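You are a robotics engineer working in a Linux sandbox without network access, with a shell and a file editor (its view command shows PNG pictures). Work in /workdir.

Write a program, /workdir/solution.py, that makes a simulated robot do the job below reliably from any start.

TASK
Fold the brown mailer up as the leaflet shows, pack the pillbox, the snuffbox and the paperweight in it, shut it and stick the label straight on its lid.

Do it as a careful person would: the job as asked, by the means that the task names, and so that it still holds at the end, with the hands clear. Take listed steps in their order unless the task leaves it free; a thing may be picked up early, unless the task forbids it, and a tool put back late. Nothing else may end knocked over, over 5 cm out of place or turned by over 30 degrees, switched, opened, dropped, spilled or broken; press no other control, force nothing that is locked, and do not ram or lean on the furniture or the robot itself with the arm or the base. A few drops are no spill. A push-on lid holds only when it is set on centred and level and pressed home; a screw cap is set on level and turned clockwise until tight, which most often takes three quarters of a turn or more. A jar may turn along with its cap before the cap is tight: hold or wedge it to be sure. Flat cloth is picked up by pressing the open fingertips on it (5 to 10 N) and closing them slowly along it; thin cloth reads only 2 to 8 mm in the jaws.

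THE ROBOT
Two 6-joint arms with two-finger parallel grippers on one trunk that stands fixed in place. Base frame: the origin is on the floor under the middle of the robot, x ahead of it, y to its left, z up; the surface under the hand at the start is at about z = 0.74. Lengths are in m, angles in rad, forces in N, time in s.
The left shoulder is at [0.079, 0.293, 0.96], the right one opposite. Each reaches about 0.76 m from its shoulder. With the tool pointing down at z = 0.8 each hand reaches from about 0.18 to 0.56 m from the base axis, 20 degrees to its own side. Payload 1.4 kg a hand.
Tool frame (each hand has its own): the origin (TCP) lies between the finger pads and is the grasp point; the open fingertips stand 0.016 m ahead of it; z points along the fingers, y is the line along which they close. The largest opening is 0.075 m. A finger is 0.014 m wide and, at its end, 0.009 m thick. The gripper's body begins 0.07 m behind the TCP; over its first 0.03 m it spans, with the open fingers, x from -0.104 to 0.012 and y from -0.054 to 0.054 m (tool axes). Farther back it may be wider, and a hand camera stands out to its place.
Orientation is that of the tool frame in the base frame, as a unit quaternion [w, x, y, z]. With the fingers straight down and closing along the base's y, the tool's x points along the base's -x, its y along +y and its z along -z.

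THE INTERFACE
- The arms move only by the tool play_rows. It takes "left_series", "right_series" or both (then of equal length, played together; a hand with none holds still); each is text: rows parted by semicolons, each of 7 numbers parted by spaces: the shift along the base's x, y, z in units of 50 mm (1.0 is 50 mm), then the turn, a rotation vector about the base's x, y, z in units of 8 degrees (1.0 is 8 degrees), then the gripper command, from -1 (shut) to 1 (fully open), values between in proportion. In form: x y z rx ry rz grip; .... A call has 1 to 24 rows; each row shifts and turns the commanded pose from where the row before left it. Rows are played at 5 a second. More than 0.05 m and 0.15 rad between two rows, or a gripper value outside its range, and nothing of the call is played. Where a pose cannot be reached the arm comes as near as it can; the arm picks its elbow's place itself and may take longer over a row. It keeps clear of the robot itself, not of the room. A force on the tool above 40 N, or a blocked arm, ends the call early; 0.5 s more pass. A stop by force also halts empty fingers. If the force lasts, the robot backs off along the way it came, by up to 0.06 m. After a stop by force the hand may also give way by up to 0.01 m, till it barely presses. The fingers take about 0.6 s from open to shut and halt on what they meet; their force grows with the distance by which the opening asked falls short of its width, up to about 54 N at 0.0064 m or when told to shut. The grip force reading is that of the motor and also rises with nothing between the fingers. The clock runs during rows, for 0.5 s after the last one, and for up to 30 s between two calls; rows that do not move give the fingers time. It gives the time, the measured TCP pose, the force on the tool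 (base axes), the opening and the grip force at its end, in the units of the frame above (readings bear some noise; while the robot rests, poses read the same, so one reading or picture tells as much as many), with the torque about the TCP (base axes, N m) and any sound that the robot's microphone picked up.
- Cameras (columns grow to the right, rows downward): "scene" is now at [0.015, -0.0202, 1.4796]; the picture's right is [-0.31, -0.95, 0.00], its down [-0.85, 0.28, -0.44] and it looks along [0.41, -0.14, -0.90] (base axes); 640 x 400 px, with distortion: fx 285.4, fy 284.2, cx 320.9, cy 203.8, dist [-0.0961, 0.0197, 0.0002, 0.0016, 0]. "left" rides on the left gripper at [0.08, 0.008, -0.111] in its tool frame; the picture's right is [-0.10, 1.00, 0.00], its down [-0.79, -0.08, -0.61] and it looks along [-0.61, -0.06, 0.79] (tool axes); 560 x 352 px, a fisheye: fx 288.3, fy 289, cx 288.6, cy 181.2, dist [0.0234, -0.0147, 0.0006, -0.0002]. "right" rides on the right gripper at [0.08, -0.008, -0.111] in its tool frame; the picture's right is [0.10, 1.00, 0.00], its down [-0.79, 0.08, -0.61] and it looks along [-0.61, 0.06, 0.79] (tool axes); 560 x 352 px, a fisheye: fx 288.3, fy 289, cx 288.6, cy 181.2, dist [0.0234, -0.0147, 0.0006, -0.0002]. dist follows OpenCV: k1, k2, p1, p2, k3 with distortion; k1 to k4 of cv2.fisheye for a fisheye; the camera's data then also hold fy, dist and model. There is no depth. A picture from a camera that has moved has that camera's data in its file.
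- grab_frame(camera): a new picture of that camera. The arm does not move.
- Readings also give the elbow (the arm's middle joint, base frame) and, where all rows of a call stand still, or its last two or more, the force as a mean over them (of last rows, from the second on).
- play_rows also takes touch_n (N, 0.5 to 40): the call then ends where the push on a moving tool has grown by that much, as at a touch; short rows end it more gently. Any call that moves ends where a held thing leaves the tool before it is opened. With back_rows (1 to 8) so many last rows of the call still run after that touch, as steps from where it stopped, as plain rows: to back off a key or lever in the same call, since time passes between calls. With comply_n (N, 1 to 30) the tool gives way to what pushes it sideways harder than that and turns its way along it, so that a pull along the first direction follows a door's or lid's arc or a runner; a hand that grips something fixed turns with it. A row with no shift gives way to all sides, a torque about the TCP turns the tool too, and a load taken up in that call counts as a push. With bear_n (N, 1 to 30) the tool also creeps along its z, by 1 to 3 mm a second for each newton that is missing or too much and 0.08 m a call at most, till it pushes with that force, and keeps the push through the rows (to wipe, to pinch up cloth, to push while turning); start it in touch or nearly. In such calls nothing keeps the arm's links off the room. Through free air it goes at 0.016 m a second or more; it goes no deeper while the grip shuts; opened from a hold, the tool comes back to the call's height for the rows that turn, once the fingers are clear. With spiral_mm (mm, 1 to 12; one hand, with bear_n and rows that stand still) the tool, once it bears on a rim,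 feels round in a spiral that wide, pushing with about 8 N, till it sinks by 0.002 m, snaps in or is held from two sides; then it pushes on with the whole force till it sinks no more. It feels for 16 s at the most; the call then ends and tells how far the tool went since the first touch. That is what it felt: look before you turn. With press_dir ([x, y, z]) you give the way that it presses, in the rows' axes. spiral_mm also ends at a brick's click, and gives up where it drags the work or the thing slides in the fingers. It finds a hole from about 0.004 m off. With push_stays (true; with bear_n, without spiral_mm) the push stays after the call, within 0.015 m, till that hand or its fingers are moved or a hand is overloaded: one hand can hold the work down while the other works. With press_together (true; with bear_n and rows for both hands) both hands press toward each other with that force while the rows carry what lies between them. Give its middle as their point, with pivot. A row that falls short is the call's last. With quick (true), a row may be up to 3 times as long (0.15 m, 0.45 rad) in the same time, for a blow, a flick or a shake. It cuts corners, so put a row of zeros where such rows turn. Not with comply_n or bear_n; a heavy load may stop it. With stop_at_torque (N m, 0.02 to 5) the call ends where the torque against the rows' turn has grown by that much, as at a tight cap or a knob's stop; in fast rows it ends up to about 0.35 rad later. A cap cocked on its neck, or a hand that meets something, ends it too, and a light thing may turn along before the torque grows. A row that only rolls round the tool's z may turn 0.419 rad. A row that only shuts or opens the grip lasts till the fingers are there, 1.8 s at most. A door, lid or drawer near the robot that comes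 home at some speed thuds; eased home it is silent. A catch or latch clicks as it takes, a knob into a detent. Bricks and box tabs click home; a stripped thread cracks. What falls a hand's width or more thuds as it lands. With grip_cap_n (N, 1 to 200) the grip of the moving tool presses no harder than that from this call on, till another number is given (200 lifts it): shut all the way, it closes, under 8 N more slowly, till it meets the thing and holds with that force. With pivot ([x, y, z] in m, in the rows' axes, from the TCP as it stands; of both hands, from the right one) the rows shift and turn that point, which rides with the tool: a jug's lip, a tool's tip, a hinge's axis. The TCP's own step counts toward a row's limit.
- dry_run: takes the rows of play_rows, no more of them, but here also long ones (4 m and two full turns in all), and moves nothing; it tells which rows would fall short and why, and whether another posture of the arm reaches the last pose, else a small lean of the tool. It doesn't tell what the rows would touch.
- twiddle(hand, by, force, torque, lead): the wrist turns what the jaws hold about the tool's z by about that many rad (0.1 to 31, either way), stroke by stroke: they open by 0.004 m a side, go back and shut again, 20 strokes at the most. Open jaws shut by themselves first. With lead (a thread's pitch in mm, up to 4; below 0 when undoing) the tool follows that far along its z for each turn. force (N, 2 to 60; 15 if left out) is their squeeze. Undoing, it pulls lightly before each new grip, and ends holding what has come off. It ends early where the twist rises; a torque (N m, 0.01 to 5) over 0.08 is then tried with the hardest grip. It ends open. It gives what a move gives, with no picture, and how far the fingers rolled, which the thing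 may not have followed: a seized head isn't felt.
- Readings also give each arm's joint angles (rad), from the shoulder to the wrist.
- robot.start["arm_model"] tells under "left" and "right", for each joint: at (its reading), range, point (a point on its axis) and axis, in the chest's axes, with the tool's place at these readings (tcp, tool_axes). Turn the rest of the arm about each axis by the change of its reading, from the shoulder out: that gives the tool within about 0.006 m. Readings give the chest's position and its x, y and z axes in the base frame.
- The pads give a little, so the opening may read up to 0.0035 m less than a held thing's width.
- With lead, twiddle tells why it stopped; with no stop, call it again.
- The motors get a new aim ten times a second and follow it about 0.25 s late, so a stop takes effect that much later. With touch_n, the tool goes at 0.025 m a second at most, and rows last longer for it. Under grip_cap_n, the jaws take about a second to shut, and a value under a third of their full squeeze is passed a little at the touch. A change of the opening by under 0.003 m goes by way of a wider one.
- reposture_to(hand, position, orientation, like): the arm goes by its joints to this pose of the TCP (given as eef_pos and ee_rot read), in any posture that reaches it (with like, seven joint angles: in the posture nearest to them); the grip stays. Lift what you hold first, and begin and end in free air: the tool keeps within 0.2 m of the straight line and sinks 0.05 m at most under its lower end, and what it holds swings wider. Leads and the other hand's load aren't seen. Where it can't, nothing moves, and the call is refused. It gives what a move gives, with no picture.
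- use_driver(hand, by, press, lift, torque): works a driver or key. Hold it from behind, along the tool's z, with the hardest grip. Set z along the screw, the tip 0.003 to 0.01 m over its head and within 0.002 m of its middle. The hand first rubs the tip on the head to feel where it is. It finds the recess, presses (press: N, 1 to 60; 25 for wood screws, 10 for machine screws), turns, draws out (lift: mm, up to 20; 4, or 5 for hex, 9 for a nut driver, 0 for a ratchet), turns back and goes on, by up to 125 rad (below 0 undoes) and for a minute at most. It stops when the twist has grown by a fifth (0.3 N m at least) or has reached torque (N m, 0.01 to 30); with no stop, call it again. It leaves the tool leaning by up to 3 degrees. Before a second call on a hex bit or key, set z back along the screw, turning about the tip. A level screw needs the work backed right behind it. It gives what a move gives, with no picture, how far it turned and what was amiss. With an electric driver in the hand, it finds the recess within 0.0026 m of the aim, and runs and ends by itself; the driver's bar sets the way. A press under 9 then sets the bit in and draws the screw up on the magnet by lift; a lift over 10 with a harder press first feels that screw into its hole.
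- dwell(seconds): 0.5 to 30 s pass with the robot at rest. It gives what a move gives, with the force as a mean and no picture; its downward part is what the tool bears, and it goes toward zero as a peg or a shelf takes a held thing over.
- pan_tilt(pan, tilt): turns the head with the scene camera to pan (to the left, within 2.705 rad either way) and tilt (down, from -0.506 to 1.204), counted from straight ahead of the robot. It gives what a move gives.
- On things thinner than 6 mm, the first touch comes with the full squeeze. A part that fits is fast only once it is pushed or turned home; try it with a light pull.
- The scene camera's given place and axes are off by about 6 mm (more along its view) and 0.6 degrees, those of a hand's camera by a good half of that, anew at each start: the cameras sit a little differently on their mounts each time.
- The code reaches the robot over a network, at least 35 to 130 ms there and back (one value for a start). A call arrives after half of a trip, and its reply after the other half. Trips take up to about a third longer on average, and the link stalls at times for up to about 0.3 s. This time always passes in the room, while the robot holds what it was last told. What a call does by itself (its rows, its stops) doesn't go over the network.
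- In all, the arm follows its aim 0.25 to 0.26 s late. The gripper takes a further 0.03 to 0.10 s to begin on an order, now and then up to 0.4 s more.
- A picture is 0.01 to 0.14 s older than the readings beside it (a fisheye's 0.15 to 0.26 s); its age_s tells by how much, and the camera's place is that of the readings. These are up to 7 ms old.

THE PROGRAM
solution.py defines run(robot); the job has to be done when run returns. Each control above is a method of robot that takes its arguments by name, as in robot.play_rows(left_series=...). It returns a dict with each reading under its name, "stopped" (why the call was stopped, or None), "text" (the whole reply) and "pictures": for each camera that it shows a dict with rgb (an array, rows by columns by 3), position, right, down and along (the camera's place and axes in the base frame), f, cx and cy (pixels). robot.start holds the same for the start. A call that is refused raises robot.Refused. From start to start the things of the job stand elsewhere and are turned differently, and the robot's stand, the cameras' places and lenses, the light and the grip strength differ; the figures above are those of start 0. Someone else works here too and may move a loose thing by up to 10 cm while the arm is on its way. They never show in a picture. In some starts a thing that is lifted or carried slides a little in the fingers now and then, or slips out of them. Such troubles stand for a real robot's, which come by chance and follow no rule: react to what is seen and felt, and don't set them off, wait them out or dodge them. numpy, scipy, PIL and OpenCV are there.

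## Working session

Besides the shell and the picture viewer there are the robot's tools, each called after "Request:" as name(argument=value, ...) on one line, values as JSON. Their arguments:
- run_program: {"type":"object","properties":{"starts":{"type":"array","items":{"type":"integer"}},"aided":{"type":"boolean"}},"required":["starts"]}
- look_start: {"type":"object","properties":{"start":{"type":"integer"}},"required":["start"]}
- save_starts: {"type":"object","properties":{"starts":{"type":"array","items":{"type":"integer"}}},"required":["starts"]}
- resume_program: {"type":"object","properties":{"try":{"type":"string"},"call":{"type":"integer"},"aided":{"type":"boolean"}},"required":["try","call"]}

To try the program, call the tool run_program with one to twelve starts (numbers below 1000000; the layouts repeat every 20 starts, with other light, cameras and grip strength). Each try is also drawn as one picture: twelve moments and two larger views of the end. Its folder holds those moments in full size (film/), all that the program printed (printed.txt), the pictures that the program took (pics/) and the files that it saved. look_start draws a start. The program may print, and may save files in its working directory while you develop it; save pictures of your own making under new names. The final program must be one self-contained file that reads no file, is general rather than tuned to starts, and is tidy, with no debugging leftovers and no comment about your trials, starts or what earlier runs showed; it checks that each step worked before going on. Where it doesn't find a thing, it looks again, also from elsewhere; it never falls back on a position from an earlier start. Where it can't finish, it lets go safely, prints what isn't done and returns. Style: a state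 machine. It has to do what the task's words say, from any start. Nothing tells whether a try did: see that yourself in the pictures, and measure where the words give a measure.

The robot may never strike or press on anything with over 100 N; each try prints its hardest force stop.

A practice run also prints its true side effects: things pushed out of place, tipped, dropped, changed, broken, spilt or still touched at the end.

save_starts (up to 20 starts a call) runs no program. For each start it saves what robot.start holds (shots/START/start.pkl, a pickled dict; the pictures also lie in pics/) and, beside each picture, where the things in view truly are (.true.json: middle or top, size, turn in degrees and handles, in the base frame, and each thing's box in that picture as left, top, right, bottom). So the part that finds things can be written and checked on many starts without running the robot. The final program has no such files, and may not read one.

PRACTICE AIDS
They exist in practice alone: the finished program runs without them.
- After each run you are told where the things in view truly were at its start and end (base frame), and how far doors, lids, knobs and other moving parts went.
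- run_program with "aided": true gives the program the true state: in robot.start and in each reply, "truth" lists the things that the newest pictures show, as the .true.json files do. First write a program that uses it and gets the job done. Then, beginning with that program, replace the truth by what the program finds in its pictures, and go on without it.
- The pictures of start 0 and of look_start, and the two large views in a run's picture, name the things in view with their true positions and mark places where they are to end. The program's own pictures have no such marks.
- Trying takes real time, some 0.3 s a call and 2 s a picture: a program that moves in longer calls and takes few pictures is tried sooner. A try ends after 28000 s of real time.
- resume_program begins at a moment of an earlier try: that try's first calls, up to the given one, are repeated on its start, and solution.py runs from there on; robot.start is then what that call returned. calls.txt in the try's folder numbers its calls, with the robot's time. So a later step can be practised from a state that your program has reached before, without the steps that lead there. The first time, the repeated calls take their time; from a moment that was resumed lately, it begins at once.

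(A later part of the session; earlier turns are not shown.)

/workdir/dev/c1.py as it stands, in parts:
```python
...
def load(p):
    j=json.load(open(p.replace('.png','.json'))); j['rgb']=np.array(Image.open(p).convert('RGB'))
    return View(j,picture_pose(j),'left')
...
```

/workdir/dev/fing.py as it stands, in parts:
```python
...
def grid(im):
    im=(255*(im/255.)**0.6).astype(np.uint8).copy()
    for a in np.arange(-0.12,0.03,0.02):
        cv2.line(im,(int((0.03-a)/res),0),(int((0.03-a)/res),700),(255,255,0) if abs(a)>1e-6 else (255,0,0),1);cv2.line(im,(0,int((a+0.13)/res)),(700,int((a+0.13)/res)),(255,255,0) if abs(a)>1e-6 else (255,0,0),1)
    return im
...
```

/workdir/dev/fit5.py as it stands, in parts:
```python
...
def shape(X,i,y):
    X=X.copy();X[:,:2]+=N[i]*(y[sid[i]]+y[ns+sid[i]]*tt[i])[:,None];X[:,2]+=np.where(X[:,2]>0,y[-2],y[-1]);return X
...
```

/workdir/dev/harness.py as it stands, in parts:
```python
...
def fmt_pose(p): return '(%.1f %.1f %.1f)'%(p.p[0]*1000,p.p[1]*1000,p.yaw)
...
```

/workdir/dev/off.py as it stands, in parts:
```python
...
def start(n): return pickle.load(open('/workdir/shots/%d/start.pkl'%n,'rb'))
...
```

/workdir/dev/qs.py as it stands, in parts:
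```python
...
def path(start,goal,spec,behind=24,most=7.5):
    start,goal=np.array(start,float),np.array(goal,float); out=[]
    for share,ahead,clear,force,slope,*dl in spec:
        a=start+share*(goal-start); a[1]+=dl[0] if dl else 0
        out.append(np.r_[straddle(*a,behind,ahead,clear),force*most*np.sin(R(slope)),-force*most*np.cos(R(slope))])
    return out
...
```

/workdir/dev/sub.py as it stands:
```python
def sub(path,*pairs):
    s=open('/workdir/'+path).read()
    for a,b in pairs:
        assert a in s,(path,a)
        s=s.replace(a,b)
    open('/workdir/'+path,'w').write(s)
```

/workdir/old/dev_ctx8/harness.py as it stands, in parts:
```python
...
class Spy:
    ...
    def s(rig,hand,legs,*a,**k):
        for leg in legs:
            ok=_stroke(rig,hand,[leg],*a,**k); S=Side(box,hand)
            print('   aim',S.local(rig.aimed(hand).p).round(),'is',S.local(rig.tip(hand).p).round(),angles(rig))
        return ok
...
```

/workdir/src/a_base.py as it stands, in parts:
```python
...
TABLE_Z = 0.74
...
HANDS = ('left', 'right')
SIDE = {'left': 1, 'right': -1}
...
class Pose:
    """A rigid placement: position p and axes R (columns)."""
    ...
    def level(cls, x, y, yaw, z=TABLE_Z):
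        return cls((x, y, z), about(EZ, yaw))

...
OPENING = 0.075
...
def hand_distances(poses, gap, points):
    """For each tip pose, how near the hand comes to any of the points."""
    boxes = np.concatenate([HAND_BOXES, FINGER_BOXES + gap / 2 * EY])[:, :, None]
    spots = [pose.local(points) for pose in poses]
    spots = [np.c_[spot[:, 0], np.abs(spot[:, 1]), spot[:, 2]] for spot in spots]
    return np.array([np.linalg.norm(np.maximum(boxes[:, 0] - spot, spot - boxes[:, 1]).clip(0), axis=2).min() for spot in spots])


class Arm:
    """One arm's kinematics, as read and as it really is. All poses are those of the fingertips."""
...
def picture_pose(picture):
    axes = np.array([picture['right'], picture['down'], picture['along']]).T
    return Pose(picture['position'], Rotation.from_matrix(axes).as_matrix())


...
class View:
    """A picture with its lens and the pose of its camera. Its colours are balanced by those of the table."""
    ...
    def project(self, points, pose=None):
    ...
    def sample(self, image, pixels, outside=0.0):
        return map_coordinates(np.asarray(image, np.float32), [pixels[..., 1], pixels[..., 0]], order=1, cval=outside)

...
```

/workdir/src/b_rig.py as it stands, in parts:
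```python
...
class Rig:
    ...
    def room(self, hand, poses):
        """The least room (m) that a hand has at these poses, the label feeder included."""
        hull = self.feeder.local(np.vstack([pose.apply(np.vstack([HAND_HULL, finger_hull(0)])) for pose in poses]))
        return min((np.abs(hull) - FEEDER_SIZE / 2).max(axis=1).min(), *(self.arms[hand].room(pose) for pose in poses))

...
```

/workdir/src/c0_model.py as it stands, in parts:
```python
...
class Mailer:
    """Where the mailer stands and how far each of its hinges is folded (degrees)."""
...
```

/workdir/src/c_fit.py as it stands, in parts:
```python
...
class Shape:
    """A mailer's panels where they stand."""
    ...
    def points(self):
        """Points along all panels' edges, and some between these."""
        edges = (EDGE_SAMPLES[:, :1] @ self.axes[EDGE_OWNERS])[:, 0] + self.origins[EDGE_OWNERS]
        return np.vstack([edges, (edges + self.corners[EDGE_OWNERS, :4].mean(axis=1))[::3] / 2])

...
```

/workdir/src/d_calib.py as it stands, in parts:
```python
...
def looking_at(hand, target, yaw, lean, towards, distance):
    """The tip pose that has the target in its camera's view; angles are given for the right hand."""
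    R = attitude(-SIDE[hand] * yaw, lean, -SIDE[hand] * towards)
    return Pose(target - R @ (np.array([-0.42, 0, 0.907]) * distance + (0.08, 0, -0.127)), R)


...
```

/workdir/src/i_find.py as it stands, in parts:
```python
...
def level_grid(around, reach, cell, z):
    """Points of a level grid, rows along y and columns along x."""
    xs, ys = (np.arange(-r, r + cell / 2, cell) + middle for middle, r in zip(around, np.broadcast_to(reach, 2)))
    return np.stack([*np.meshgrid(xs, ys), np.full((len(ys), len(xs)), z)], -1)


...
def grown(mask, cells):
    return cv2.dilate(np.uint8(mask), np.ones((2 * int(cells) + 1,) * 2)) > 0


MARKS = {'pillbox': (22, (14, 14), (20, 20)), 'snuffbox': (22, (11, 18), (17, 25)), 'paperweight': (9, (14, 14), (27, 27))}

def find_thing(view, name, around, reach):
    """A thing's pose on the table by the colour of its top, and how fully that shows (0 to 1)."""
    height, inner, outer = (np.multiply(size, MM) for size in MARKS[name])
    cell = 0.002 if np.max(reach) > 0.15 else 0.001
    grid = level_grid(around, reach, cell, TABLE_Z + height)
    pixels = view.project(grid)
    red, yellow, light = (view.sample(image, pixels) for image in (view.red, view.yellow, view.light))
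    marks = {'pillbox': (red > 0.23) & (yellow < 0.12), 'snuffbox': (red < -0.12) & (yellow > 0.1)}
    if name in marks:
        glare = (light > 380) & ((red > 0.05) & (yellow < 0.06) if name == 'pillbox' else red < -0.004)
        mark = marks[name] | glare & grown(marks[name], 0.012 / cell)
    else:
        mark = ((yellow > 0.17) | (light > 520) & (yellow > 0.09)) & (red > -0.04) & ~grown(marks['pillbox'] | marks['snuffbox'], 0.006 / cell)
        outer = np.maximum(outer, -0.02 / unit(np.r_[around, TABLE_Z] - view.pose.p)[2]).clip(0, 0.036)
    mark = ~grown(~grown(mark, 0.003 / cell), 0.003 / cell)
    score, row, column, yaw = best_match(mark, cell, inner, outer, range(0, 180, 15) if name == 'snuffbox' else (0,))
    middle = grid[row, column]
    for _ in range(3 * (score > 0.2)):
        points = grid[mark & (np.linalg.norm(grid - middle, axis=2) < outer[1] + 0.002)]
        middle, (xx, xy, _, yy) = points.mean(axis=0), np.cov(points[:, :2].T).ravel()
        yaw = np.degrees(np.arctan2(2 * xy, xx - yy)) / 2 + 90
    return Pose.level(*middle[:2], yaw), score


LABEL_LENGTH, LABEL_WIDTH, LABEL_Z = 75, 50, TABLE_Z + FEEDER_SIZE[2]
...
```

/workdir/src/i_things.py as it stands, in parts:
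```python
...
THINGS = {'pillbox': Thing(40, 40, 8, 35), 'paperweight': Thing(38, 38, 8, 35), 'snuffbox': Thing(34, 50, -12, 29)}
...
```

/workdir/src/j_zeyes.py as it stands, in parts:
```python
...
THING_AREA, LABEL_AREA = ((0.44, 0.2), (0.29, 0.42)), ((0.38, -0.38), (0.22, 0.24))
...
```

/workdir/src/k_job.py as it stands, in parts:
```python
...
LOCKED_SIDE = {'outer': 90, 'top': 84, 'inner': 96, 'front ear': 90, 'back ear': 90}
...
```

View /tmp/g.png

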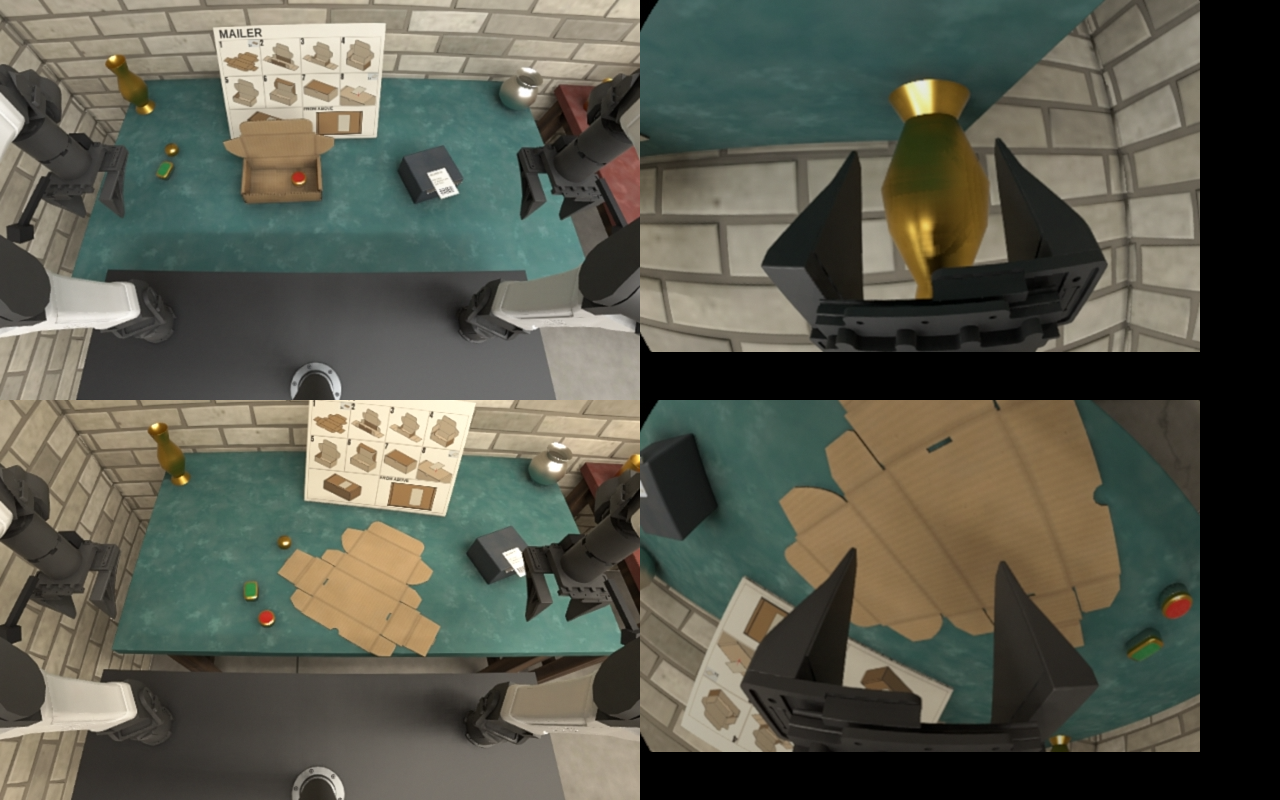

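```bash
cd /workdir && cat > /tmp/t1.py <<'E'
exec(open('/workdir/dev/off.py').read())
import json
for n in range(20):
    T={}
    for f in glob.glob(f'/workdir/shots/{n}/pics/*.true.json'):
        d=json.load(open(f))
        for t in (d if isinstance(d,list) else d.get('things',d.get('truth',[]))): T[t['name']]=t
    print(n,*['%s(%d %d)'%(k[:6],t['centre'][0]*1000,t['centre'][1]*1000) for k,t in T.items() if 'mailer' not in k and 'feeder' not in k])
A={h:Arm(h,start(11)) for h in HANDS}
for hand,area,z in (('left',THING_AREA,TABLE_Z),('right',LABEL_AREA,LABEL_Z)):
    middle,reach=area
    for share in ((0, 0), (-0.3, 0.45), (0.3, 0.3), (0, -0.45)):
        target = middle + np.multiply(share, reach) * (1, SIDE[hand])
        pose = looking_at(hand, np.r_[target, z], 0, 0, 0, 0.36); p=pose.p.copy()
        pose.p[0] = np.clip(pose.p[0], 0.27, 0.42); print(hand,(target*1000).round(),(p*1000).round(),round(A[hand].room(pose)*1000))
E
python3 /tmp/t1.py; cat src/d_calib.py; cat dev/off.py; sed -n '/^def looking_at/,/^def /p' src/*.py | head -12
```

```text
0 pillbo(241 110) snuffb(573 230) paperw(346 192) label(425 -435)
1 pillbo(419 370) snuffb(407 280) paperw(547 294) label(478 -236)
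2 pillbo(466 242) snuffb(224 207) paperw(438 104) label(438 -447)
3 pillbo(456 249) snuffb(718 213) paperw(605 156) label(408 -481)
4 pillbo(333 146) snuffb(218 257) paperw(431 85) label(445 -456)
5 pillbo(526 141) snuffb(260 148) paperw(482 62) label(345 -448)
6 pillbo(462 172) snuffb(511 357) paperw(416 352) label(375 -325)
7 pillbo(383 213) snuffb(431 354) paperw(268 238) label(389 -351)
8 pillbo(503 223) snuffb(347 216) paperw(428 123) label(480 -330)
9 pillbo(632 274) snuffb(359 376) paperw(433 281) label(403 -240)
10 pillbo(289 154) snuffb(391 140) paperw(469 112) label(309 -460)
11 pillbo(321 127) snuffb(396 172) paperw(553 97) label(454 -501)
12 pillbo(279 430) snuffb(295 307) paperw(383 391) label(251 -250)
13 pillbo(230 329) snuffb(422 371) paperw(480 260) label(393 -310)
14 pillbo(218 499) snuffb(355 329) paperw(376 444) label(334 -255)
15 pillbo(337 266) snuffb(332 126) paperw(482 71) label(494 -409)
16 pillbo(295 306) snuffb(502 289) paperw(364 264) label(346 -382)
17 pillbo(213 335) snuffb(329 216) paperw(252 232) label(463 -358)
18 pillbo(281 282) snuffb(400 284) paperw(480 285) label(505 -415)
19 pillbo(286 268) snuffb(509 176) paperw(353 280) label(326 -406)
left [440. 200.] [369. 200. 940.] 30
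left [353. 389.] [282. 389. 940.] 38
left [527. 326.] [456. 326. 940.] 21
left [440.  11.] [369.  11. 940.] 1
right [ 380. -380.] [ 309. -380. 1015.] 1
right [ 314. -488.] [ 243. -488. 1015.] 0
right [ 446. -452.] [ 375. -452. 1015.] -9
right [ 380. -272.] [ 309. -272. 1015.] 2


# ------------------------------------------------------------- calibration

PARK = {'left': Pose((0.24, 0.40, 0.97), DOWN), 'right': Pose((0.24, -0.40, 0.97), DOWN)}
CALIBRATION_VIEWS = [(0, 0, 0, 0.30), (45, 25, -90, 0.27), (90, 0, 0, 0.29), (70, 30, 180, 0.25),
                     (0, 30, -90, 0.25), (-60, 30, -120, 0.26), (-70, 10, -90, 0.28), (20, 15, 150, 0.27)]


def park(rig):
    rig.fly(PARK)


def let_go(rig):
    """Take the pushes off, set down what is held, and draw both hands back and away."""
    for hand in HANDS:
        try:
            rig.move(hand, [Leg(None, push=NO_PUSH)])
            tip = rig.aimed(hand)
            if rig.row[hand].gap == 0 and rig.opening(hand) > 0.025:
                rig.move(hand, [tip.shifted((TABLE_Z + 0.006 - tip.p[2]) * EZ)], touch_n=8)
            rig.grip(hand, min(rig.opening(hand) + 0.012, OPENING), grip_cap_n=200)
            rig.move(hand, [rig.aimed(hand) * Pose((0, 0, -0.04))])
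        except (OutOfReach, rig.robot.Refused):
            rig.settle(hand)
    park(rig)


def looking_at(hand, target, yaw, lean, towards, distance):
    """The tip pose that has the target in its camera's view; angles are given for the right hand."""
    R = attitude(-SIDE[hand] * yaw, lean, -SIDE[hand] * towards)
    return Pose(target - R @ (np.array([-0.42, 0, 0.907]) * distance + (0.08, 0, -0.127)), R)


def calibrate_hand(rig, hand, blank):
    """Find an arm's errors and its camera's mount by looking at the flat blank from several sides."""
    arm, views = rig.arms[hand], []
    target = blank.apply((0.05, 0.04 * SIDE[hand], 0))
    target[0] = np.clip(target[0], 0.35, 0.42)
    for spec in CALIBRATION_VIEWS:
        pose = looking_at(hand, target, *spec)
        pose.p[0] = max(pose.p[0], 0.28)
        nearby = (pose.shifted(SIDE[hand] * aside * EY) for aside in (0, 0.04, 0.08, 0.12))
        pose = next((pose for pose in nearby if arm.room(pose) > 0), None)
        if pose is None:
            continue
        rig.play({hand: rig.swing(hand, pose, OPENING)})
        view = rig.look(hand, steady=True)
        views.append(view)
        seen, _ = search_blank(view, blank, 0.045, blank.yaw + np.arange(-8, 9, 2))
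        camera, weight = camera_from_blank(view, blank, blank * seen.inverse() * view.pose)
        if camera is not None:
            arm.sightings.append((view.joints, camera, weight))
            arm.calibrate()
    arm.mount = fit_mount(views, arm.given_mount)
    if len(arm.sightings) < 5 or arm.calibrate().max() > 3:
        arm.forget()
# offline: load src + harness, and a start
import glob,pickle,sys
exec(''.join(open(p).read() for p in sorted(glob.glob('/workdir/src/*.py'))+['/workdir/dev/harness.py']))
CFG['log']='/tmp/log.txt'
def panel_poses(box,a): return Mailer(box,a).panel_poses()
def start(n): return pickle.load(open('/workdir/shots/%d/start.pkl'%n,'rb'))
import json
def things(n):
    d=json.load(open('/workdir/shots/%d/pics/000_scene.true.json'%n))
    if not isinstance(d,list): d=[v for v in d.values() if isinstance(v,list) and v and isinstance(v[0],dict)][0]
    return {t['name']:t for t in d}
def looking_at(hand, target, yaw, lean, towards, distance):
    """The tip pose that has the target in its camera's view; angles are given for the right hand."""
    R = attitude(-SIDE[hand] * yaw, lean, -SIDE[hand] * towards)
    return Pose(target - R @ (np.array([-0.42, 0, 0.907]) * distance + (0.08, 0, -0.127)), R)


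def calibrate_hand(rig, hand, blank):
```

```bash
cd /workdir && sed -n '/^class View/,/^def fit_mount/p' src/a_base.py; head -c 700 runs/092_start93/pics/036_scene.json; ls runs/092_start93/pics | grep scene.png | tr '\n' ' '; ls runs | wc -l; du -sh runs
```

```text
class View:
    """A picture with its lens and the pose of its camera. Its colours are balanced by those of the table."""

    def __init__(self, picture, pose, name):
        self.rgb = np.asarray(picture['rgb'])
        self.height, self.width = self.rgb.shape[:2]
        self.focal = np.array([picture['f'], picture.get('fy', picture['f'])], float)
        self.centre = np.array([picture['cx'], picture['cy']], float) - 0.5
        self.dist = np.array(picture.get('dist', np.zeros(5)), float)
        self.fisheye = picture.get('model') == 'fisheye'
        self.pose, self.name = pose, name
        smooth = gaussian_filter(self.rgb.astype(np.float32), (0.5, 0.5, 0))
        sparse = smooth[::4, ::4].reshape(-1, 3)
        green = sparse[sparse[:, 1] > 1.15 * sparse[:, 0] + 3]
        if len(green) > 300:
            smooth *= TABLE_COLOUR / np.median(green, axis=0)
        self.light = smooth.sum(axis=2) + 12
        self.warmth = smooth[..., 0] - smooth[..., 1]
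        self.red = self.warmth / self.light
        self.yellow = (smooth[..., 1] - smooth[..., 2]) / self.light
        self.card = (self.red > 0.025) & (self.red < 0.17) & (self.yellow > 0.03) & (self.yellow < 0.2)
        self.table = (self.red < -0.05) & (self.yellow < 0.13)
        tint = self.red + self.yellow
        plain = (np.abs(self.red) < 0.035) & (tint < 0.06)
        robot = cv2.dilate(cv2.erode(np.uint8(plain & (self.light < 330)), np.ones((4, 4))), np.ones((7, 7)))
        kind = (self.card & (tint > 0.085)) * 1.0 - (self.table | plain & (self.light > 400))
        self.layers = np.float32(np.dstack([tint, np.log(self.light), kind, robot]))

    def project(self, points, pose=None):
        X = (pose or self.pose).local(points)
        d = self.dist
        if self.fisheye:
            r = np.hypot(X[..., 0], X[..., 1]) + 1e-12
            angle = np.arctan2(r, X[..., 2])
            a2 = angle * angle
            xy = X[..., :2] * (angle * (1 + a2 * (d[0] + a2 * (d[1] + a2 * (d[2] + a2 * d[3])))) / r)[..., None]
        else:
            z = np.maximum(X[..., 2], 1e-3)
            a, b = X[..., 0] / z, X[..., 1] / z
            r2 = np.minimum(a * a + b * b, 4)
            k = 1 + r2 * (d[0] + r2 * (d[1] + r2 * d[4]))
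            xy = np.stack([a * k + 2 * d[2] * a * b + d[3] * (r2 + 2 * a * a),
                           b * k + d[2] * (r2 + 2 * b * b) + 2 * d[3] * a * b], axis=-1)
        return xy * self.focal + self.centre

    def rays(self, pixels):
        K = np.array([[self.focal[0], 0, self.centre[0]], [0, self.focal[1], self.centre[1]], [0, 0, 1]])
        undistort = cv2.fisheye.undistortPoints if self.fisheye else cv2.undistortPoints
        xy = undistort(np.asarray(pixels, float).reshape(-1, 1, 2), K, self.dist).reshape(-1, 2)
        return unit(np.c_[xy, np.ones(len(xy))]) @ self.pose.R.T

    def on_level(self, pixels, z):
        """Where the rays of these pixels meet the level plane at height z."""
        rays = self.rays(pixels)
        return self.pose.p + rays * ((z - self.pose.p[2]) / rays[:, 2])[:, None]

    def sample(self, image, pixels, outside=0.0):
        return map_coordinates(np.asarray(image, np.float32), [pixels[..., 1], pixels[..., 0]], order=1, cval=outside)

    def normals(self, points, tangents, pose=None):
        """Pixels of edge points, and the unit normals of their edges in the picture."""
        pixels = self.project(points, pose)
        along = self.project(points + 1e-4 * tangents, pose) - pixels
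        along /= np.linalg.norm(along, axis=1, keepdims=True) + 1e-12
        return pixels, np.c_[along[:, 1], -along[:, 0]]


def finger_outline():
    """Points and tangents of the open fingers' outline as a hand's own camera sees it."""
    corner, knee = np.array([5.1, 3.5, 0]), np.array([7.1, 5.6, -21])
    edges = [(corner, knee, np.linspace(0.2, 0.9, 12)),
             (corner * (1, 0, 1), corner, np.linspace(0.35, 0.65, 4)),
             (np.array([-29.4, 0, -34]), np.array([-8, 0, -4]), np.linspace(0, 1, 12))]
    points = np.vstack([a + t[:, None] * (b - a) for a, b, t in edges]) * MM + (0, OPENING / 2, 0)
    tangents = np.vstack([np.tile(unit(b - a), (len(t), 1)) for a, b, t in edges])
    return np.vstack([points, points * (1, -1, 1)]), np.vstack([tangents, tangents * (-1, 1, -1)])


def fit_mount(views, given):
{"position": [0.0183, 0.0001, 1.4797], "right": [0.0011, -1.0, 0.0], "down": [-0.8997, -0.001, -0.4365], "along": [0.4365, 0.0005, -0.8997], "f": 315.7, "cx": 320.9, "cy": 203.8, "fy": 314.3, "dist": [-0.0961, 0.0197, 0.0002, 0.0016, 0], "model": "radial", "age_s": 0.041}000_scene.png 003_scene.png 036_scene.png 069_scene.png 071_scene.png 073_scene.png 089_scene.png 104_scene.png 119_scene.png 121_scene.png 130_scene.png 148_scene.png 162_scene.png 171_scene.png 192_scene.png 206_scene.png 225_scene.png 244_scene.png 259_scene.png 272_scene.png 285_scene.png 307_scene.png 319_scene.png 331_scene.png 354_scene.png 376_scene.png 381_scene.png 394_scene.png 399_scene.png 405_scene.png 410_scene.png 416_scene.png 421_scene.png 427_scene.png 432_scene.png 438_scene.png 443_scene.png 449_scene.png 454_scene.png 460_scene.png 465_scene.png 146
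5.8G	runs
```

```bash
cd /workdir && cat > dev/th.py <<'E'
# paperweight: true candidate's score against the best distractor, in the scene pictures of runs
exec(open('/workdir/dev/off.py').read())
from PIL import Image
def load(p):
    d=json.load(open(p[:-4]+'.json')); d['rgb']=np.array(Image.open(p).convert('RGB')); return View(d,picture_pose(d),'scene')
if __name__=='__main__':
    ims=[]
    for r in sorted(glob.glob('/workdir/runs/09[12]_start*')):
        P=sorted(glob.glob(r+'/pics/*_scene.png'))
        if len(P)<6: continue
        v=load(P[4]); out=[]
        for name in THINGS:
            s,q=find_thing(v,name,*THING_AREA); f,qf=find_thing(v,name,(0.75,0.52),(0.09,0.14))
            out.append('%s (%d %d) %.2f far (%d %d) %.2f'%(name[:4],*(s.p[:2]*1000),q,*(f.p[:2]*1000),qf))
        print(r[-11:],*out)
E
python3 dev/th.py; cat > /tmp/t2.py <<'E'
__name__='x'
exec(open('/workdir/dev/th.py').read())
out=[]
for p in ('092_start93/pics/121_scene.png','092_start91/pics/071_scene.png'):
    v=load('/workdir/runs/'+p); g=level_grid((0.62,0.42),(0.33,0.42),0.002,TABLE_Z+0.009); px=v.project(g)
    rgb=np.dstack([v.sample(v.rgb[...,k],px) for k in range(3)]).astype(np.uint8)
    red, yellow, light = (v.sample(image, px) for image in (v.red, v.yellow, v.light))
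    mark = ((yellow > 0.17) | (light > 520) & (yellow > 0.09)) & (red > -0.04); m2=(yellow>0.13)
    out+= [rgb,np.dstack([mark*255,m2*255,m2*0]).astype(np.uint8)]
Image.fromarray(np.hstack(out)[::-1]).save('/tmp/g.png')
E
python3 /tmp/t2.py
```

```text
091_start80 pill (234 109) 1.00 far (660 380) 0.00 pape (338 190) 1.00 far (755 495) 0.87 snuf (566 227) 0.98 far (660 380) 0.00
091_start81 pill (409 373) 1.00 far (660 380) 0.00 pape (535 296) 1.00 far (745 596) 0.98 snuf (396 282) 1.00 far (660 380) 0.00
091_start82 pill (464 245) 1.00 far (660 380) 0.00 pape (433 104) 1.00 far (709 449) 1.00 snuf (218 209) 0.99 far (660 380) 0.00
091_start83 pill (449 242) 1.00 far (660 380) 0.00 pape (595 150) 0.76 far (831 434) 0.88 snuf (708 204) 0.98 far (660 380) 0.00
091_start84 pill (335 150) 1.00 far (660 380) 0.00 pape (430 87) 1.00 far (716 446) 0.85 snuf (222 263) 1.00 far (660 380) 0.00
091_start85 pill (529 141) 1.00 far (660 380) 0.00 pape (484 61) 1.00 far (712 445) 0.91 snuf (260 148) 1.00 far (660 380) 0.00
091_start86 pill (478 186) 1.00 far (660 380) 0.00 pape (430 368) 0.92 far (783 626) 0.70 snuf (530 378) 1.00 far (660 380) 0.00
091_start87 pill (387 218) 1.00 far (660 380) 0.00 pape (271 243) 1.00 far (772 553) 0.72 snuf (437 360) 1.00 far (660 380) 0.00
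091_start88 pill (499 224) 1.00 far (660 380) 0.00 pape (421 122) 1.00 far (760 500) 0.72 snuf (340 217) 1.00 far (660 380) 0.00
091_start89 pill (627 257) 0.99 far (660 380) 0.00 pape (429 267) 1.00 far (754 571) 0.99 snuf (359 363) 1.00 far (660 380) 0.00
091_start90 pill (281 159) 1.00 far (660 380) 0.00 pape (457 117) 1.00 far (741 449) 0.92 snuf (381 144) 1.00 far (660 380) 0.00
091_start92 pill (286 428) 1.00 far (660 380) 0.00 pape (388 390) 1.00 far (709 640) 0.97 snuf (302 307) 1.00 far (660 380) 0.00
92_start107 pill (387 217) 1.00 far (660 380) 0.00 pape (272 240) 1.00 far (764 555) 0.97 snuf (435 359) 1.00 far (660 380) 0.00
92_start108 pill (495 236) 1.00 far (660 380) 0.00 pape (419 136) 1.00 far (752 510) 0.96 snuf (340 230) 1.00 far (660 380) 0.00
92_start109 pill (633 273) 1.00 far (660 380) 0.00 pape (430 279) 1.00 far (817 643) 0.92 snuf (357 376) 0.99 far (660 380) 0.00
92_start112 pill (286 431) 1.00 far (660 380) 0.00 pape (389 392) 1.00 far (715 641) 0.99 snuf (302 308) 1.00 far (660 380) 0.00
092_start93 pill (234 340) 1.00 far (660 380) 0.00 pape (484 272) 0.97 far (718 560) 0.72 snuf (427 383) 0.99 far (660 380) 0.00
092_start94 pill (207 513) 1.00 far (660 380) 0.00 pape (362 455) 1.00 far (691 645) 0.97 snuf (342 342) 1.00 far (660 380) 0.00
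092_start95 pill (341 268) 1.00 far (660 380) 0.00 pape (484 73) 0.99 far (813 448) 0.90 snuf (335 128) 1.00 far (660 380) 0.00
092_start96 pill (297 314) 1.00 far (660 380) 0.00 pape (366 270) 1.00 far (821 608) 0.73 snuf (509 297) 1.00 far (660 380) 0.00
092_start97 pill (217 334) 1.00 far (660 380) 0.00 pape (254 229) 1.00 far (715 493) 1.00 snuf (334 213) 1.00 far (660 380) 0.00
092_start98 pill (291 289) 1.00 far (660 380) 0.00 pape (491 291) 1.00 far (827 555) 0.87 snuf (411 292) 1.00 far (660 380) 0.00
092_start99 pill (291 263) 1.00 far (660 380) 0.00 pape (357 273) 1.00 far (767 541) 0.69 snuf (516 170) 1.00 far (660 380) 0.00
```

View /tmp/g.png

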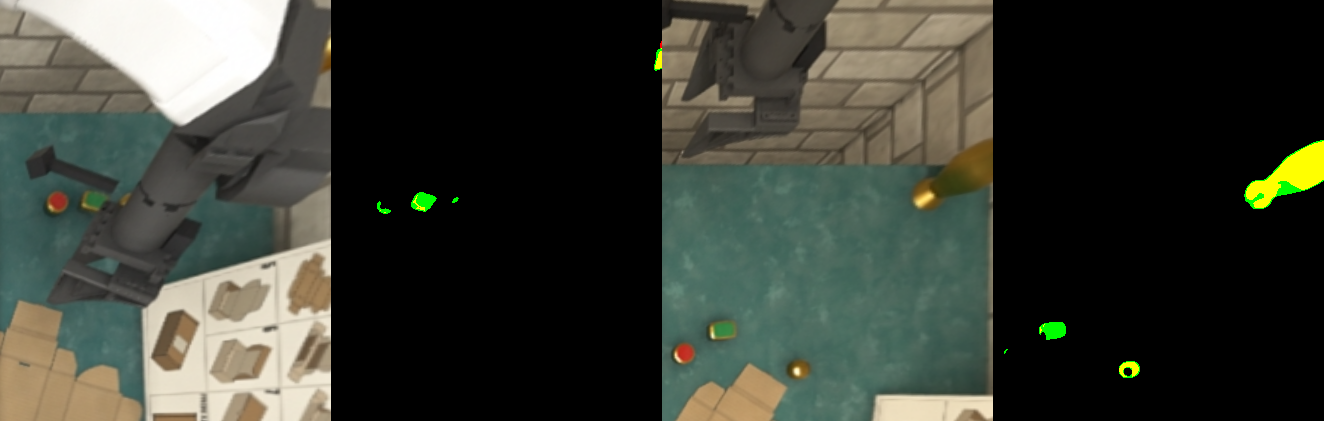

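```bash
cd /workdir && cp -r src dev/src_092 && cat > /tmp/e.py <<'E'
import sys; sys.path.insert(0,'/workdir/dev')
from sub import sub
sub('src/i_find.py',
("""MARKS = {""","""def large_gold(view, grid):
    \"\"\"The cells of a level grid that show something golden and far larger than the paperweight.\"\"\"
    cell, first, last = 0.004, grid[0, 0], grid[-1, -1]
    wide = level_grid((first + last)[:2] / 2, (last - first)[:2] / 2 + 0.15, cell, first[2])
    gold = view.sample((view.yellow > 0.17) & (view.red > -0.04), view.project(wide)) > 0.5
    _, blobs, stats, _ = cv2.connectedComponentsWithStats(np.uint8(grown(gold, 1)))
    large = grown(gold & (stats[blobs, cv2.CC_STAT_AREA] * cell ** 2 > 0.006), 4)
    columns, rows, _ = np.moveaxis(np.int32((grid - wide[0, 0]) / cell), 2, 0)
    return large[rows, columns]


MARKS = {"""),
("""        mark = ((yellow > 0.17) | (light > 520) & (yellow > 0.09)) & (red > -0.04) & ~grown(marks['pillbox'] | marks['snuffbox'], 0.006 / cell)
""","""        others = grown(marks['pillbox'] | marks['snuffbox'], 0.006 / cell) | large_gold(view, grid)
        mark = ((yellow > 0.17) | (light > 520) & (yellow > 0.09)) & (red > -0.04) & ~others
"""))
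E
python3 /tmp/e.py && python3 dev/th.py | sed -E 's/pill.*pape/pape/; s/snuf.*//'; cat > /tmp/t3.py <<'E'
__name__='x'
exec(open('/workdir/dev/th.py').read())
LG=large_gold
for r in sorted(glob.glob('/workdir/runs/09[12]_start*')):
    P=sorted(glob.glob(r+'/pics/*_scene.png')); P=[p for p in P if 365<int(p.split('/')[-1][:3])<480][::2]; out=[]
    for p in P:
        v=load(p); large_gold=LG; s,q=find_thing(v,'paperweight',(0.42,0.1),(0.15,0.3)); large_gold=lambda v,g:np.zeros(g.shape[:2],bool); s0,q0=find_thing(v,'paperweight',(0.42,0.1),(0.15,0.3))
        if abs(q-q0)>0.01: out.append('%s %.2f->%.2f'%(p[-13:-10],q0,q))
    print(r[-11:],len(P),*out)
E
python3 /tmp/t3.py
```

```text
091_start80 pape (338 190) 1.00 far (660 380) 0.00 
091_start81 pape (535 296) 1.00 far (660 380) 0.00 
091_start82 pape (433 104) 1.00 far (708 449) 1.00 
091_start83 pape (595 150) 0.76 far (660 380) 0.00 
091_start84 pape (430 87) 1.00 far (660 380) 0.00 
091_start85 pape (484 61) 1.00 far (660 380) 0.00 
091_start86 pape (430 368) 0.92 far (660 380) 0.00 
091_start87 pape (271 243) 1.00 far (660 380) 0.00 
091_start88 pape (421 122) 1.00 far (660 380) 0.00 
091_start89 pape (429 267) 1.00 far (660 380) 0.00 
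091_start90 pape (457 117) 1.00 far (660 380) 0.00 
091_start92 pape (388 390) 1.00 far (709 640) 0.97 
92_start107 pape (272 240) 1.00 far (660 380) 0.00 
92_start108 pape (419 136) 1.00 far (660 380) 0.00 
92_start109 pape (430 279) 1.00 far (660 380) 0.00 
92_start112 pape (389 392) 1.00 far (715 641) 0.99 
092_start93 pape (484 272) 0.97 far (660 380) 0.00 
092_start94 pape (362 455) 1.00 far (660 380) 0.00 
092_start95 pape (484 73) 0.99 far (660 380) 0.00 
092_start96 pape (366 270) 1.00 far (660 380) 0.00 
092_start97 pape (254 229) 1.00 far (660 380) 0.00 
092_start98 pape (491 291) 1.00 far (660 380) 0.00 
092_start99 pape (357 273) 1.00 far (660 380) 0.00 
091_start80 6
091_start81 5
091_start82 6
091_start83 6
091_start84 6
091_start85 6
091_start86 6
091_start87 6
091_start88 6
091_start89 6
091_start90 6
091_start92 6
92_start107 6
92_start108 6
92_start109 5
92_start112 6
092_start91 0
092_start93 8
092_start94 6
092_start95 6
092_start96 6
092_start97 6
092_start98 6
092_start99 6
```

```bash
cd /workdir && cat > /tmp/t2.py <<'E'
__name__='x'
exec(open('/workdir/dev/th.py').read())
out=[]
for p in ('091_start82','092_start112','091_start83'):
    v=load(sorted(glob.glob('/workdir/runs/'+p+'/pics/*_scene.png'))[4]); g=level_grid((0.76,0.5),(0.22,0.42),0.002,TABLE_Z+0.009); px=v.project(g)
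    rgb=np.dstack([v.sample(v.rgb[...,k],px) for k in range(3)]).astype(np.uint8)
    red, yellow, light = (v.sample(image, px) for image in (v.red, v.yellow, v.light))
    mark = (yellow > 0.17) & (red > -0.04); m2=(yellow>0.13)
    out+= [rgb,np.dstack([mark*255,m2*255,m2*0]).astype(np.uint8)]
Image.fromarray(np.hstack(out)[::-1]).save('/tmp/g.png')
E
python3 /tmp/t2.py
```

```text
(no output)
```

View /tmp/g.png

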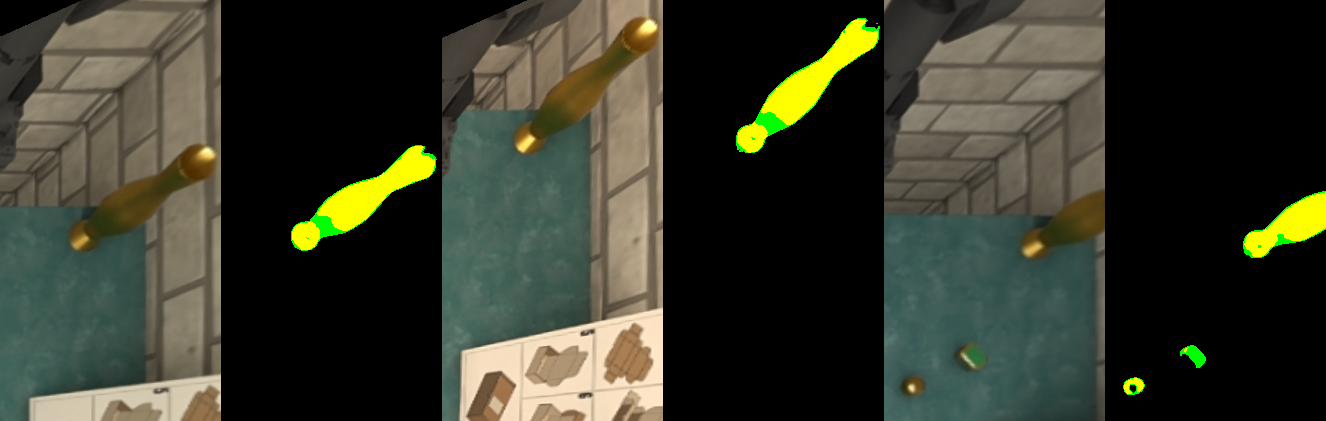

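```bash
cd /workdir && cat > /tmp/e.py <<'E'
import sys; sys.path.insert(0,'/workdir/dev')
from sub import sub
sub('src/i_find.py',
("view.sample((view.yellow > 0.17) & (view.red > -0.04), view.project(wide)) > 0.5","view.sample(view.yellow, view.project(wide)) > 0.17"),
("+ 0.15, cell","+ 0.2, cell"),("> 0.006), 4)","> 0.009), 4)"))
E
python3 /tmp/e.py && python3 dev/th.py | sed -E 's/pill.*pape/pape/; s/snuf.*//' | grep -v "0.00"; python3 /tmp/t3.py | grep ">"; cat > /tmp/t4.py <<'E'
__name__='x'
exec(open('/workdir/dev/th.py').read())
for n in (119,121):
    v=load('/workdir/runs/092_start93/pics/%d_scene.png'%n)
    print(n,[(k,fmt_pose(s),round(q,2)) for k in THINGS for s,q in [find_thing(v,k,*THING_AREA)]])
A={h:Arm(h,start(11)) for h in HANDS}
for tgt in ((0.38,-0.38),(0.314,-0.488),(0.446,-0.452),(0.38,-0.272),(0.5,-0.5)):
  print(tgt,[(l,tw,d,round(A['right'].room(looking_at('right',np.r_[tgt,LABEL_Z],0,l,tw,d))*1000)) for l,tw in ((0,0),(15,180)) for d in (0.24,0.28,0.32)])
E
python3 /tmp/t4.py; grep -n "THINGS\|fly:3\|tour" runs/092_start93/log.txt | sed -n 8,20p | cut -c1-120; ls runs/092_start93/pics | grep -E "^1[0-3].*png"
```

```text
119 [('pillbox', '(398.7 431.0 48.6)', 1.0), ('paperweight', '(545.6 432.0 126.9)', 0.81), ('snuffbox', '(473.4 433.3 75.9)', 0.99)]
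121 [('pillbox', '(398.6 430.9 51.0)', 1.0), ('paperweight', '(460.0 428.0 0.0)', 0.08), ('snuffbox', '(472.6 433.8 81.2)', 0.93)]
(0.38, -0.38) [(0, 0, 0.24, 48), (0, 0, 0.28, 33), (0, 0, 0.32, 18), (15, 180, 0.24, 88), (15, 180, 0.28, 72), (15, 180, 0.32, 55)]
(0.314, -0.488) [(0, 0, 0.24, 50), (0, 0, 0.28, 35), (0, 0, 0.32, 19), (15, 180, 0.24, 81), (15, 180, 0.28, 64), (15, 180, 0.32, 46)]
(0.446, -0.452) [(0, 0, 0.24, 27), (0, 0, 0.28, 15), (0, 0, 0.32, 2), (15, 180, 0.24, 79), (15, 180, 0.28, 68), (15, 180, 0.32, 55)]
(0.38, -0.272) [(0, 0, 0.24, 49), (0, 0, 0.28, 34), (0, 0, 0.32, 19), (15, 180, 0.24, 89), (15, 180, 0.28, 73), (15, 180, 0.32, 55)]
(0.5, -0.5) [(0, 0, 0.24, -6), (0, 0, 0.28, -9), (0, 0, 0.32, -15), (15, 180, 0.24, 63), (15, 180, 0.28, 55), (15, 180, 0.32, 45)]
62:   73 fly:3  l[-175  341  231] d[ 1  0 -1] g39 r[ 40 430 230] d[2 0 0] g75 |  | (310.4 13.9 -15.8)
63:  THINGS pillbox (234.2 339.6 59.2) err [ 4. 11.] -13 paperweight (483.2 271.3 121.9) err [ 3. 11.] -9 snuffbox (471.
64:   75 fly:3  l[-147  281   73] d[1 0 0] g75 |  | (310.5 13.9 -15.7)
79:   86 fly:3  l[-174  342  231] d[ 0 -1 -1] g46 r[ 40 430 230] d[2 0 0] g75 |  | (310.4 13.9 -15.8)
80:  THINGS pillbox (396.9 429.1 48.4) err [ 4. 11.] -24 paperweight (482.9 271.2 120.6) err [ 3. 11.] -10 snuffbox (471
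81:   88 fly:3  l[ 62 281  67] d[ 1  1 -1] g74 |  | (310.5 13.9 -15.8)
96:   99 fly:3  l[-175  341  231] d[ 1  0 -1] g43 r[ 39 430 230] d[2 0 0] g75 |  | (310.4 13.9 -15.8)
97:  THINGS pillbox (396.8 429.1 50.4) err [ 4. 11.] -22 paperweight (709.9 555.7 171.7) err [170. 138.] 39 snuffbox (47
98:  101 fly:3  l[-63 157 220] d[0 0 0] g75 r[-21 159 220] d[1 1 0] g75 |  | (310.4 13.9 -15.7)
105:  109 fly:3  l[-106  222  220] d[ 2 -1  0] g74 r[-19  89 218] d[ 1 -1  2] g74 |  | (296.2 84.3 -2.5)
119:  124 fly:3  l[-28 163 220] d[ 1 -1  0] g74 r[-28 160 219] d[ 1 -1  1] g75 | B=27 Rw=1 | (296.3 84.0 -2.6)
128:  136 fly:3  l[-27 162 221] d[ 1  0 -1] g75 r[-26 160 220] d[ 0 -2  0] g75 | B=27 lid=6 tuck=1 LBe=-24 RBe=-23 Rw=1 
135:  144 fly:3  l[ 38 171 221] d[ 0  0 -1] g75 r[ 47 150 217] d[ 2 -2  3] g74 | B=27 lid=6 tuck=1 LBe=-24 RBe=-23 Rw=1 
104_scene.png
107_left.png
119_scene.png
121_scene.png
123_left.png
124_right.png
130_scene.png
132_left.png
133_right.png
```

```bash
cd /workdir && cat > /tmp/t4.py <<'E'
exec(open('/workdir/dev/off.py').read())
A={h:Arm(h,start(11)) for h in HANDS}
L={f'{h} {n}':a for h in HANDS for n,a in LOCKED_SIDE.items()}|{'front':89,'back':88}
for hand,area,z in (('left',THING_AREA,TABLE_Z),('right',LABEL_AREA,LABEL_Z)):
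    middle,reach=area
    for share in ((0, 0), (-0.3, 0.45), (0.3, 0.3), (0, -0.45)):
        target = middle + np.multiply(share, reach) * (1, SIDE[hand]); out=[]
        for lean,d in ((12,0.34),(15,0.36)):
            pose = looking_at(hand, np.r_[target, z], 0, lean, 180, d)
            out+=[(pose.p*1000).round(),round(A[hand].room(pose)*1000),[round(1000*hand_distances([pose],OPENING,Shape(Mailer(Pose.level(0.412,y,0),L)).points())[0]) for y in (0,0.1)]]
        print(hand,(target*1000).round(),*out)
E
python3 /tmp/t4.py
```

```text
left [440. 200.] [341. 200. 904.] 77 [98, 76] [320. 200. 914.] 79 [122, 104]
left [353. 389.] [254. 389. 904.] 73 [266, 206] [233. 389. 914.] 68 [287, 224]
left [527. 326.] [428. 326. 904.] 71 [153, 66] [407. 326. 914.] 78 [161, 83]
left [440.  11.] [341.  11. 904.] 56 [76, 76] [320.  11. 914.] 60 [104, 104]
right [ 380. -380.] [ 281. -380.  979.] 40 [284, 357] [ 260. -380.  989.] 37 [303, 373]
right [ 314. -488.] [ 215. -488.  979.] 33 [391, 470] [ 194. -488.  989.] 28 [410, 486]
right [ 446. -452.] [ 347. -452.  979.] 38 [313, 401] [ 326. -452.  989.] 41 [325, 411]
right [ 380. -272.] [ 281. -272.  979.] 40 [215, 279] [ 260. -272.  989.] 37 [238, 298]
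```

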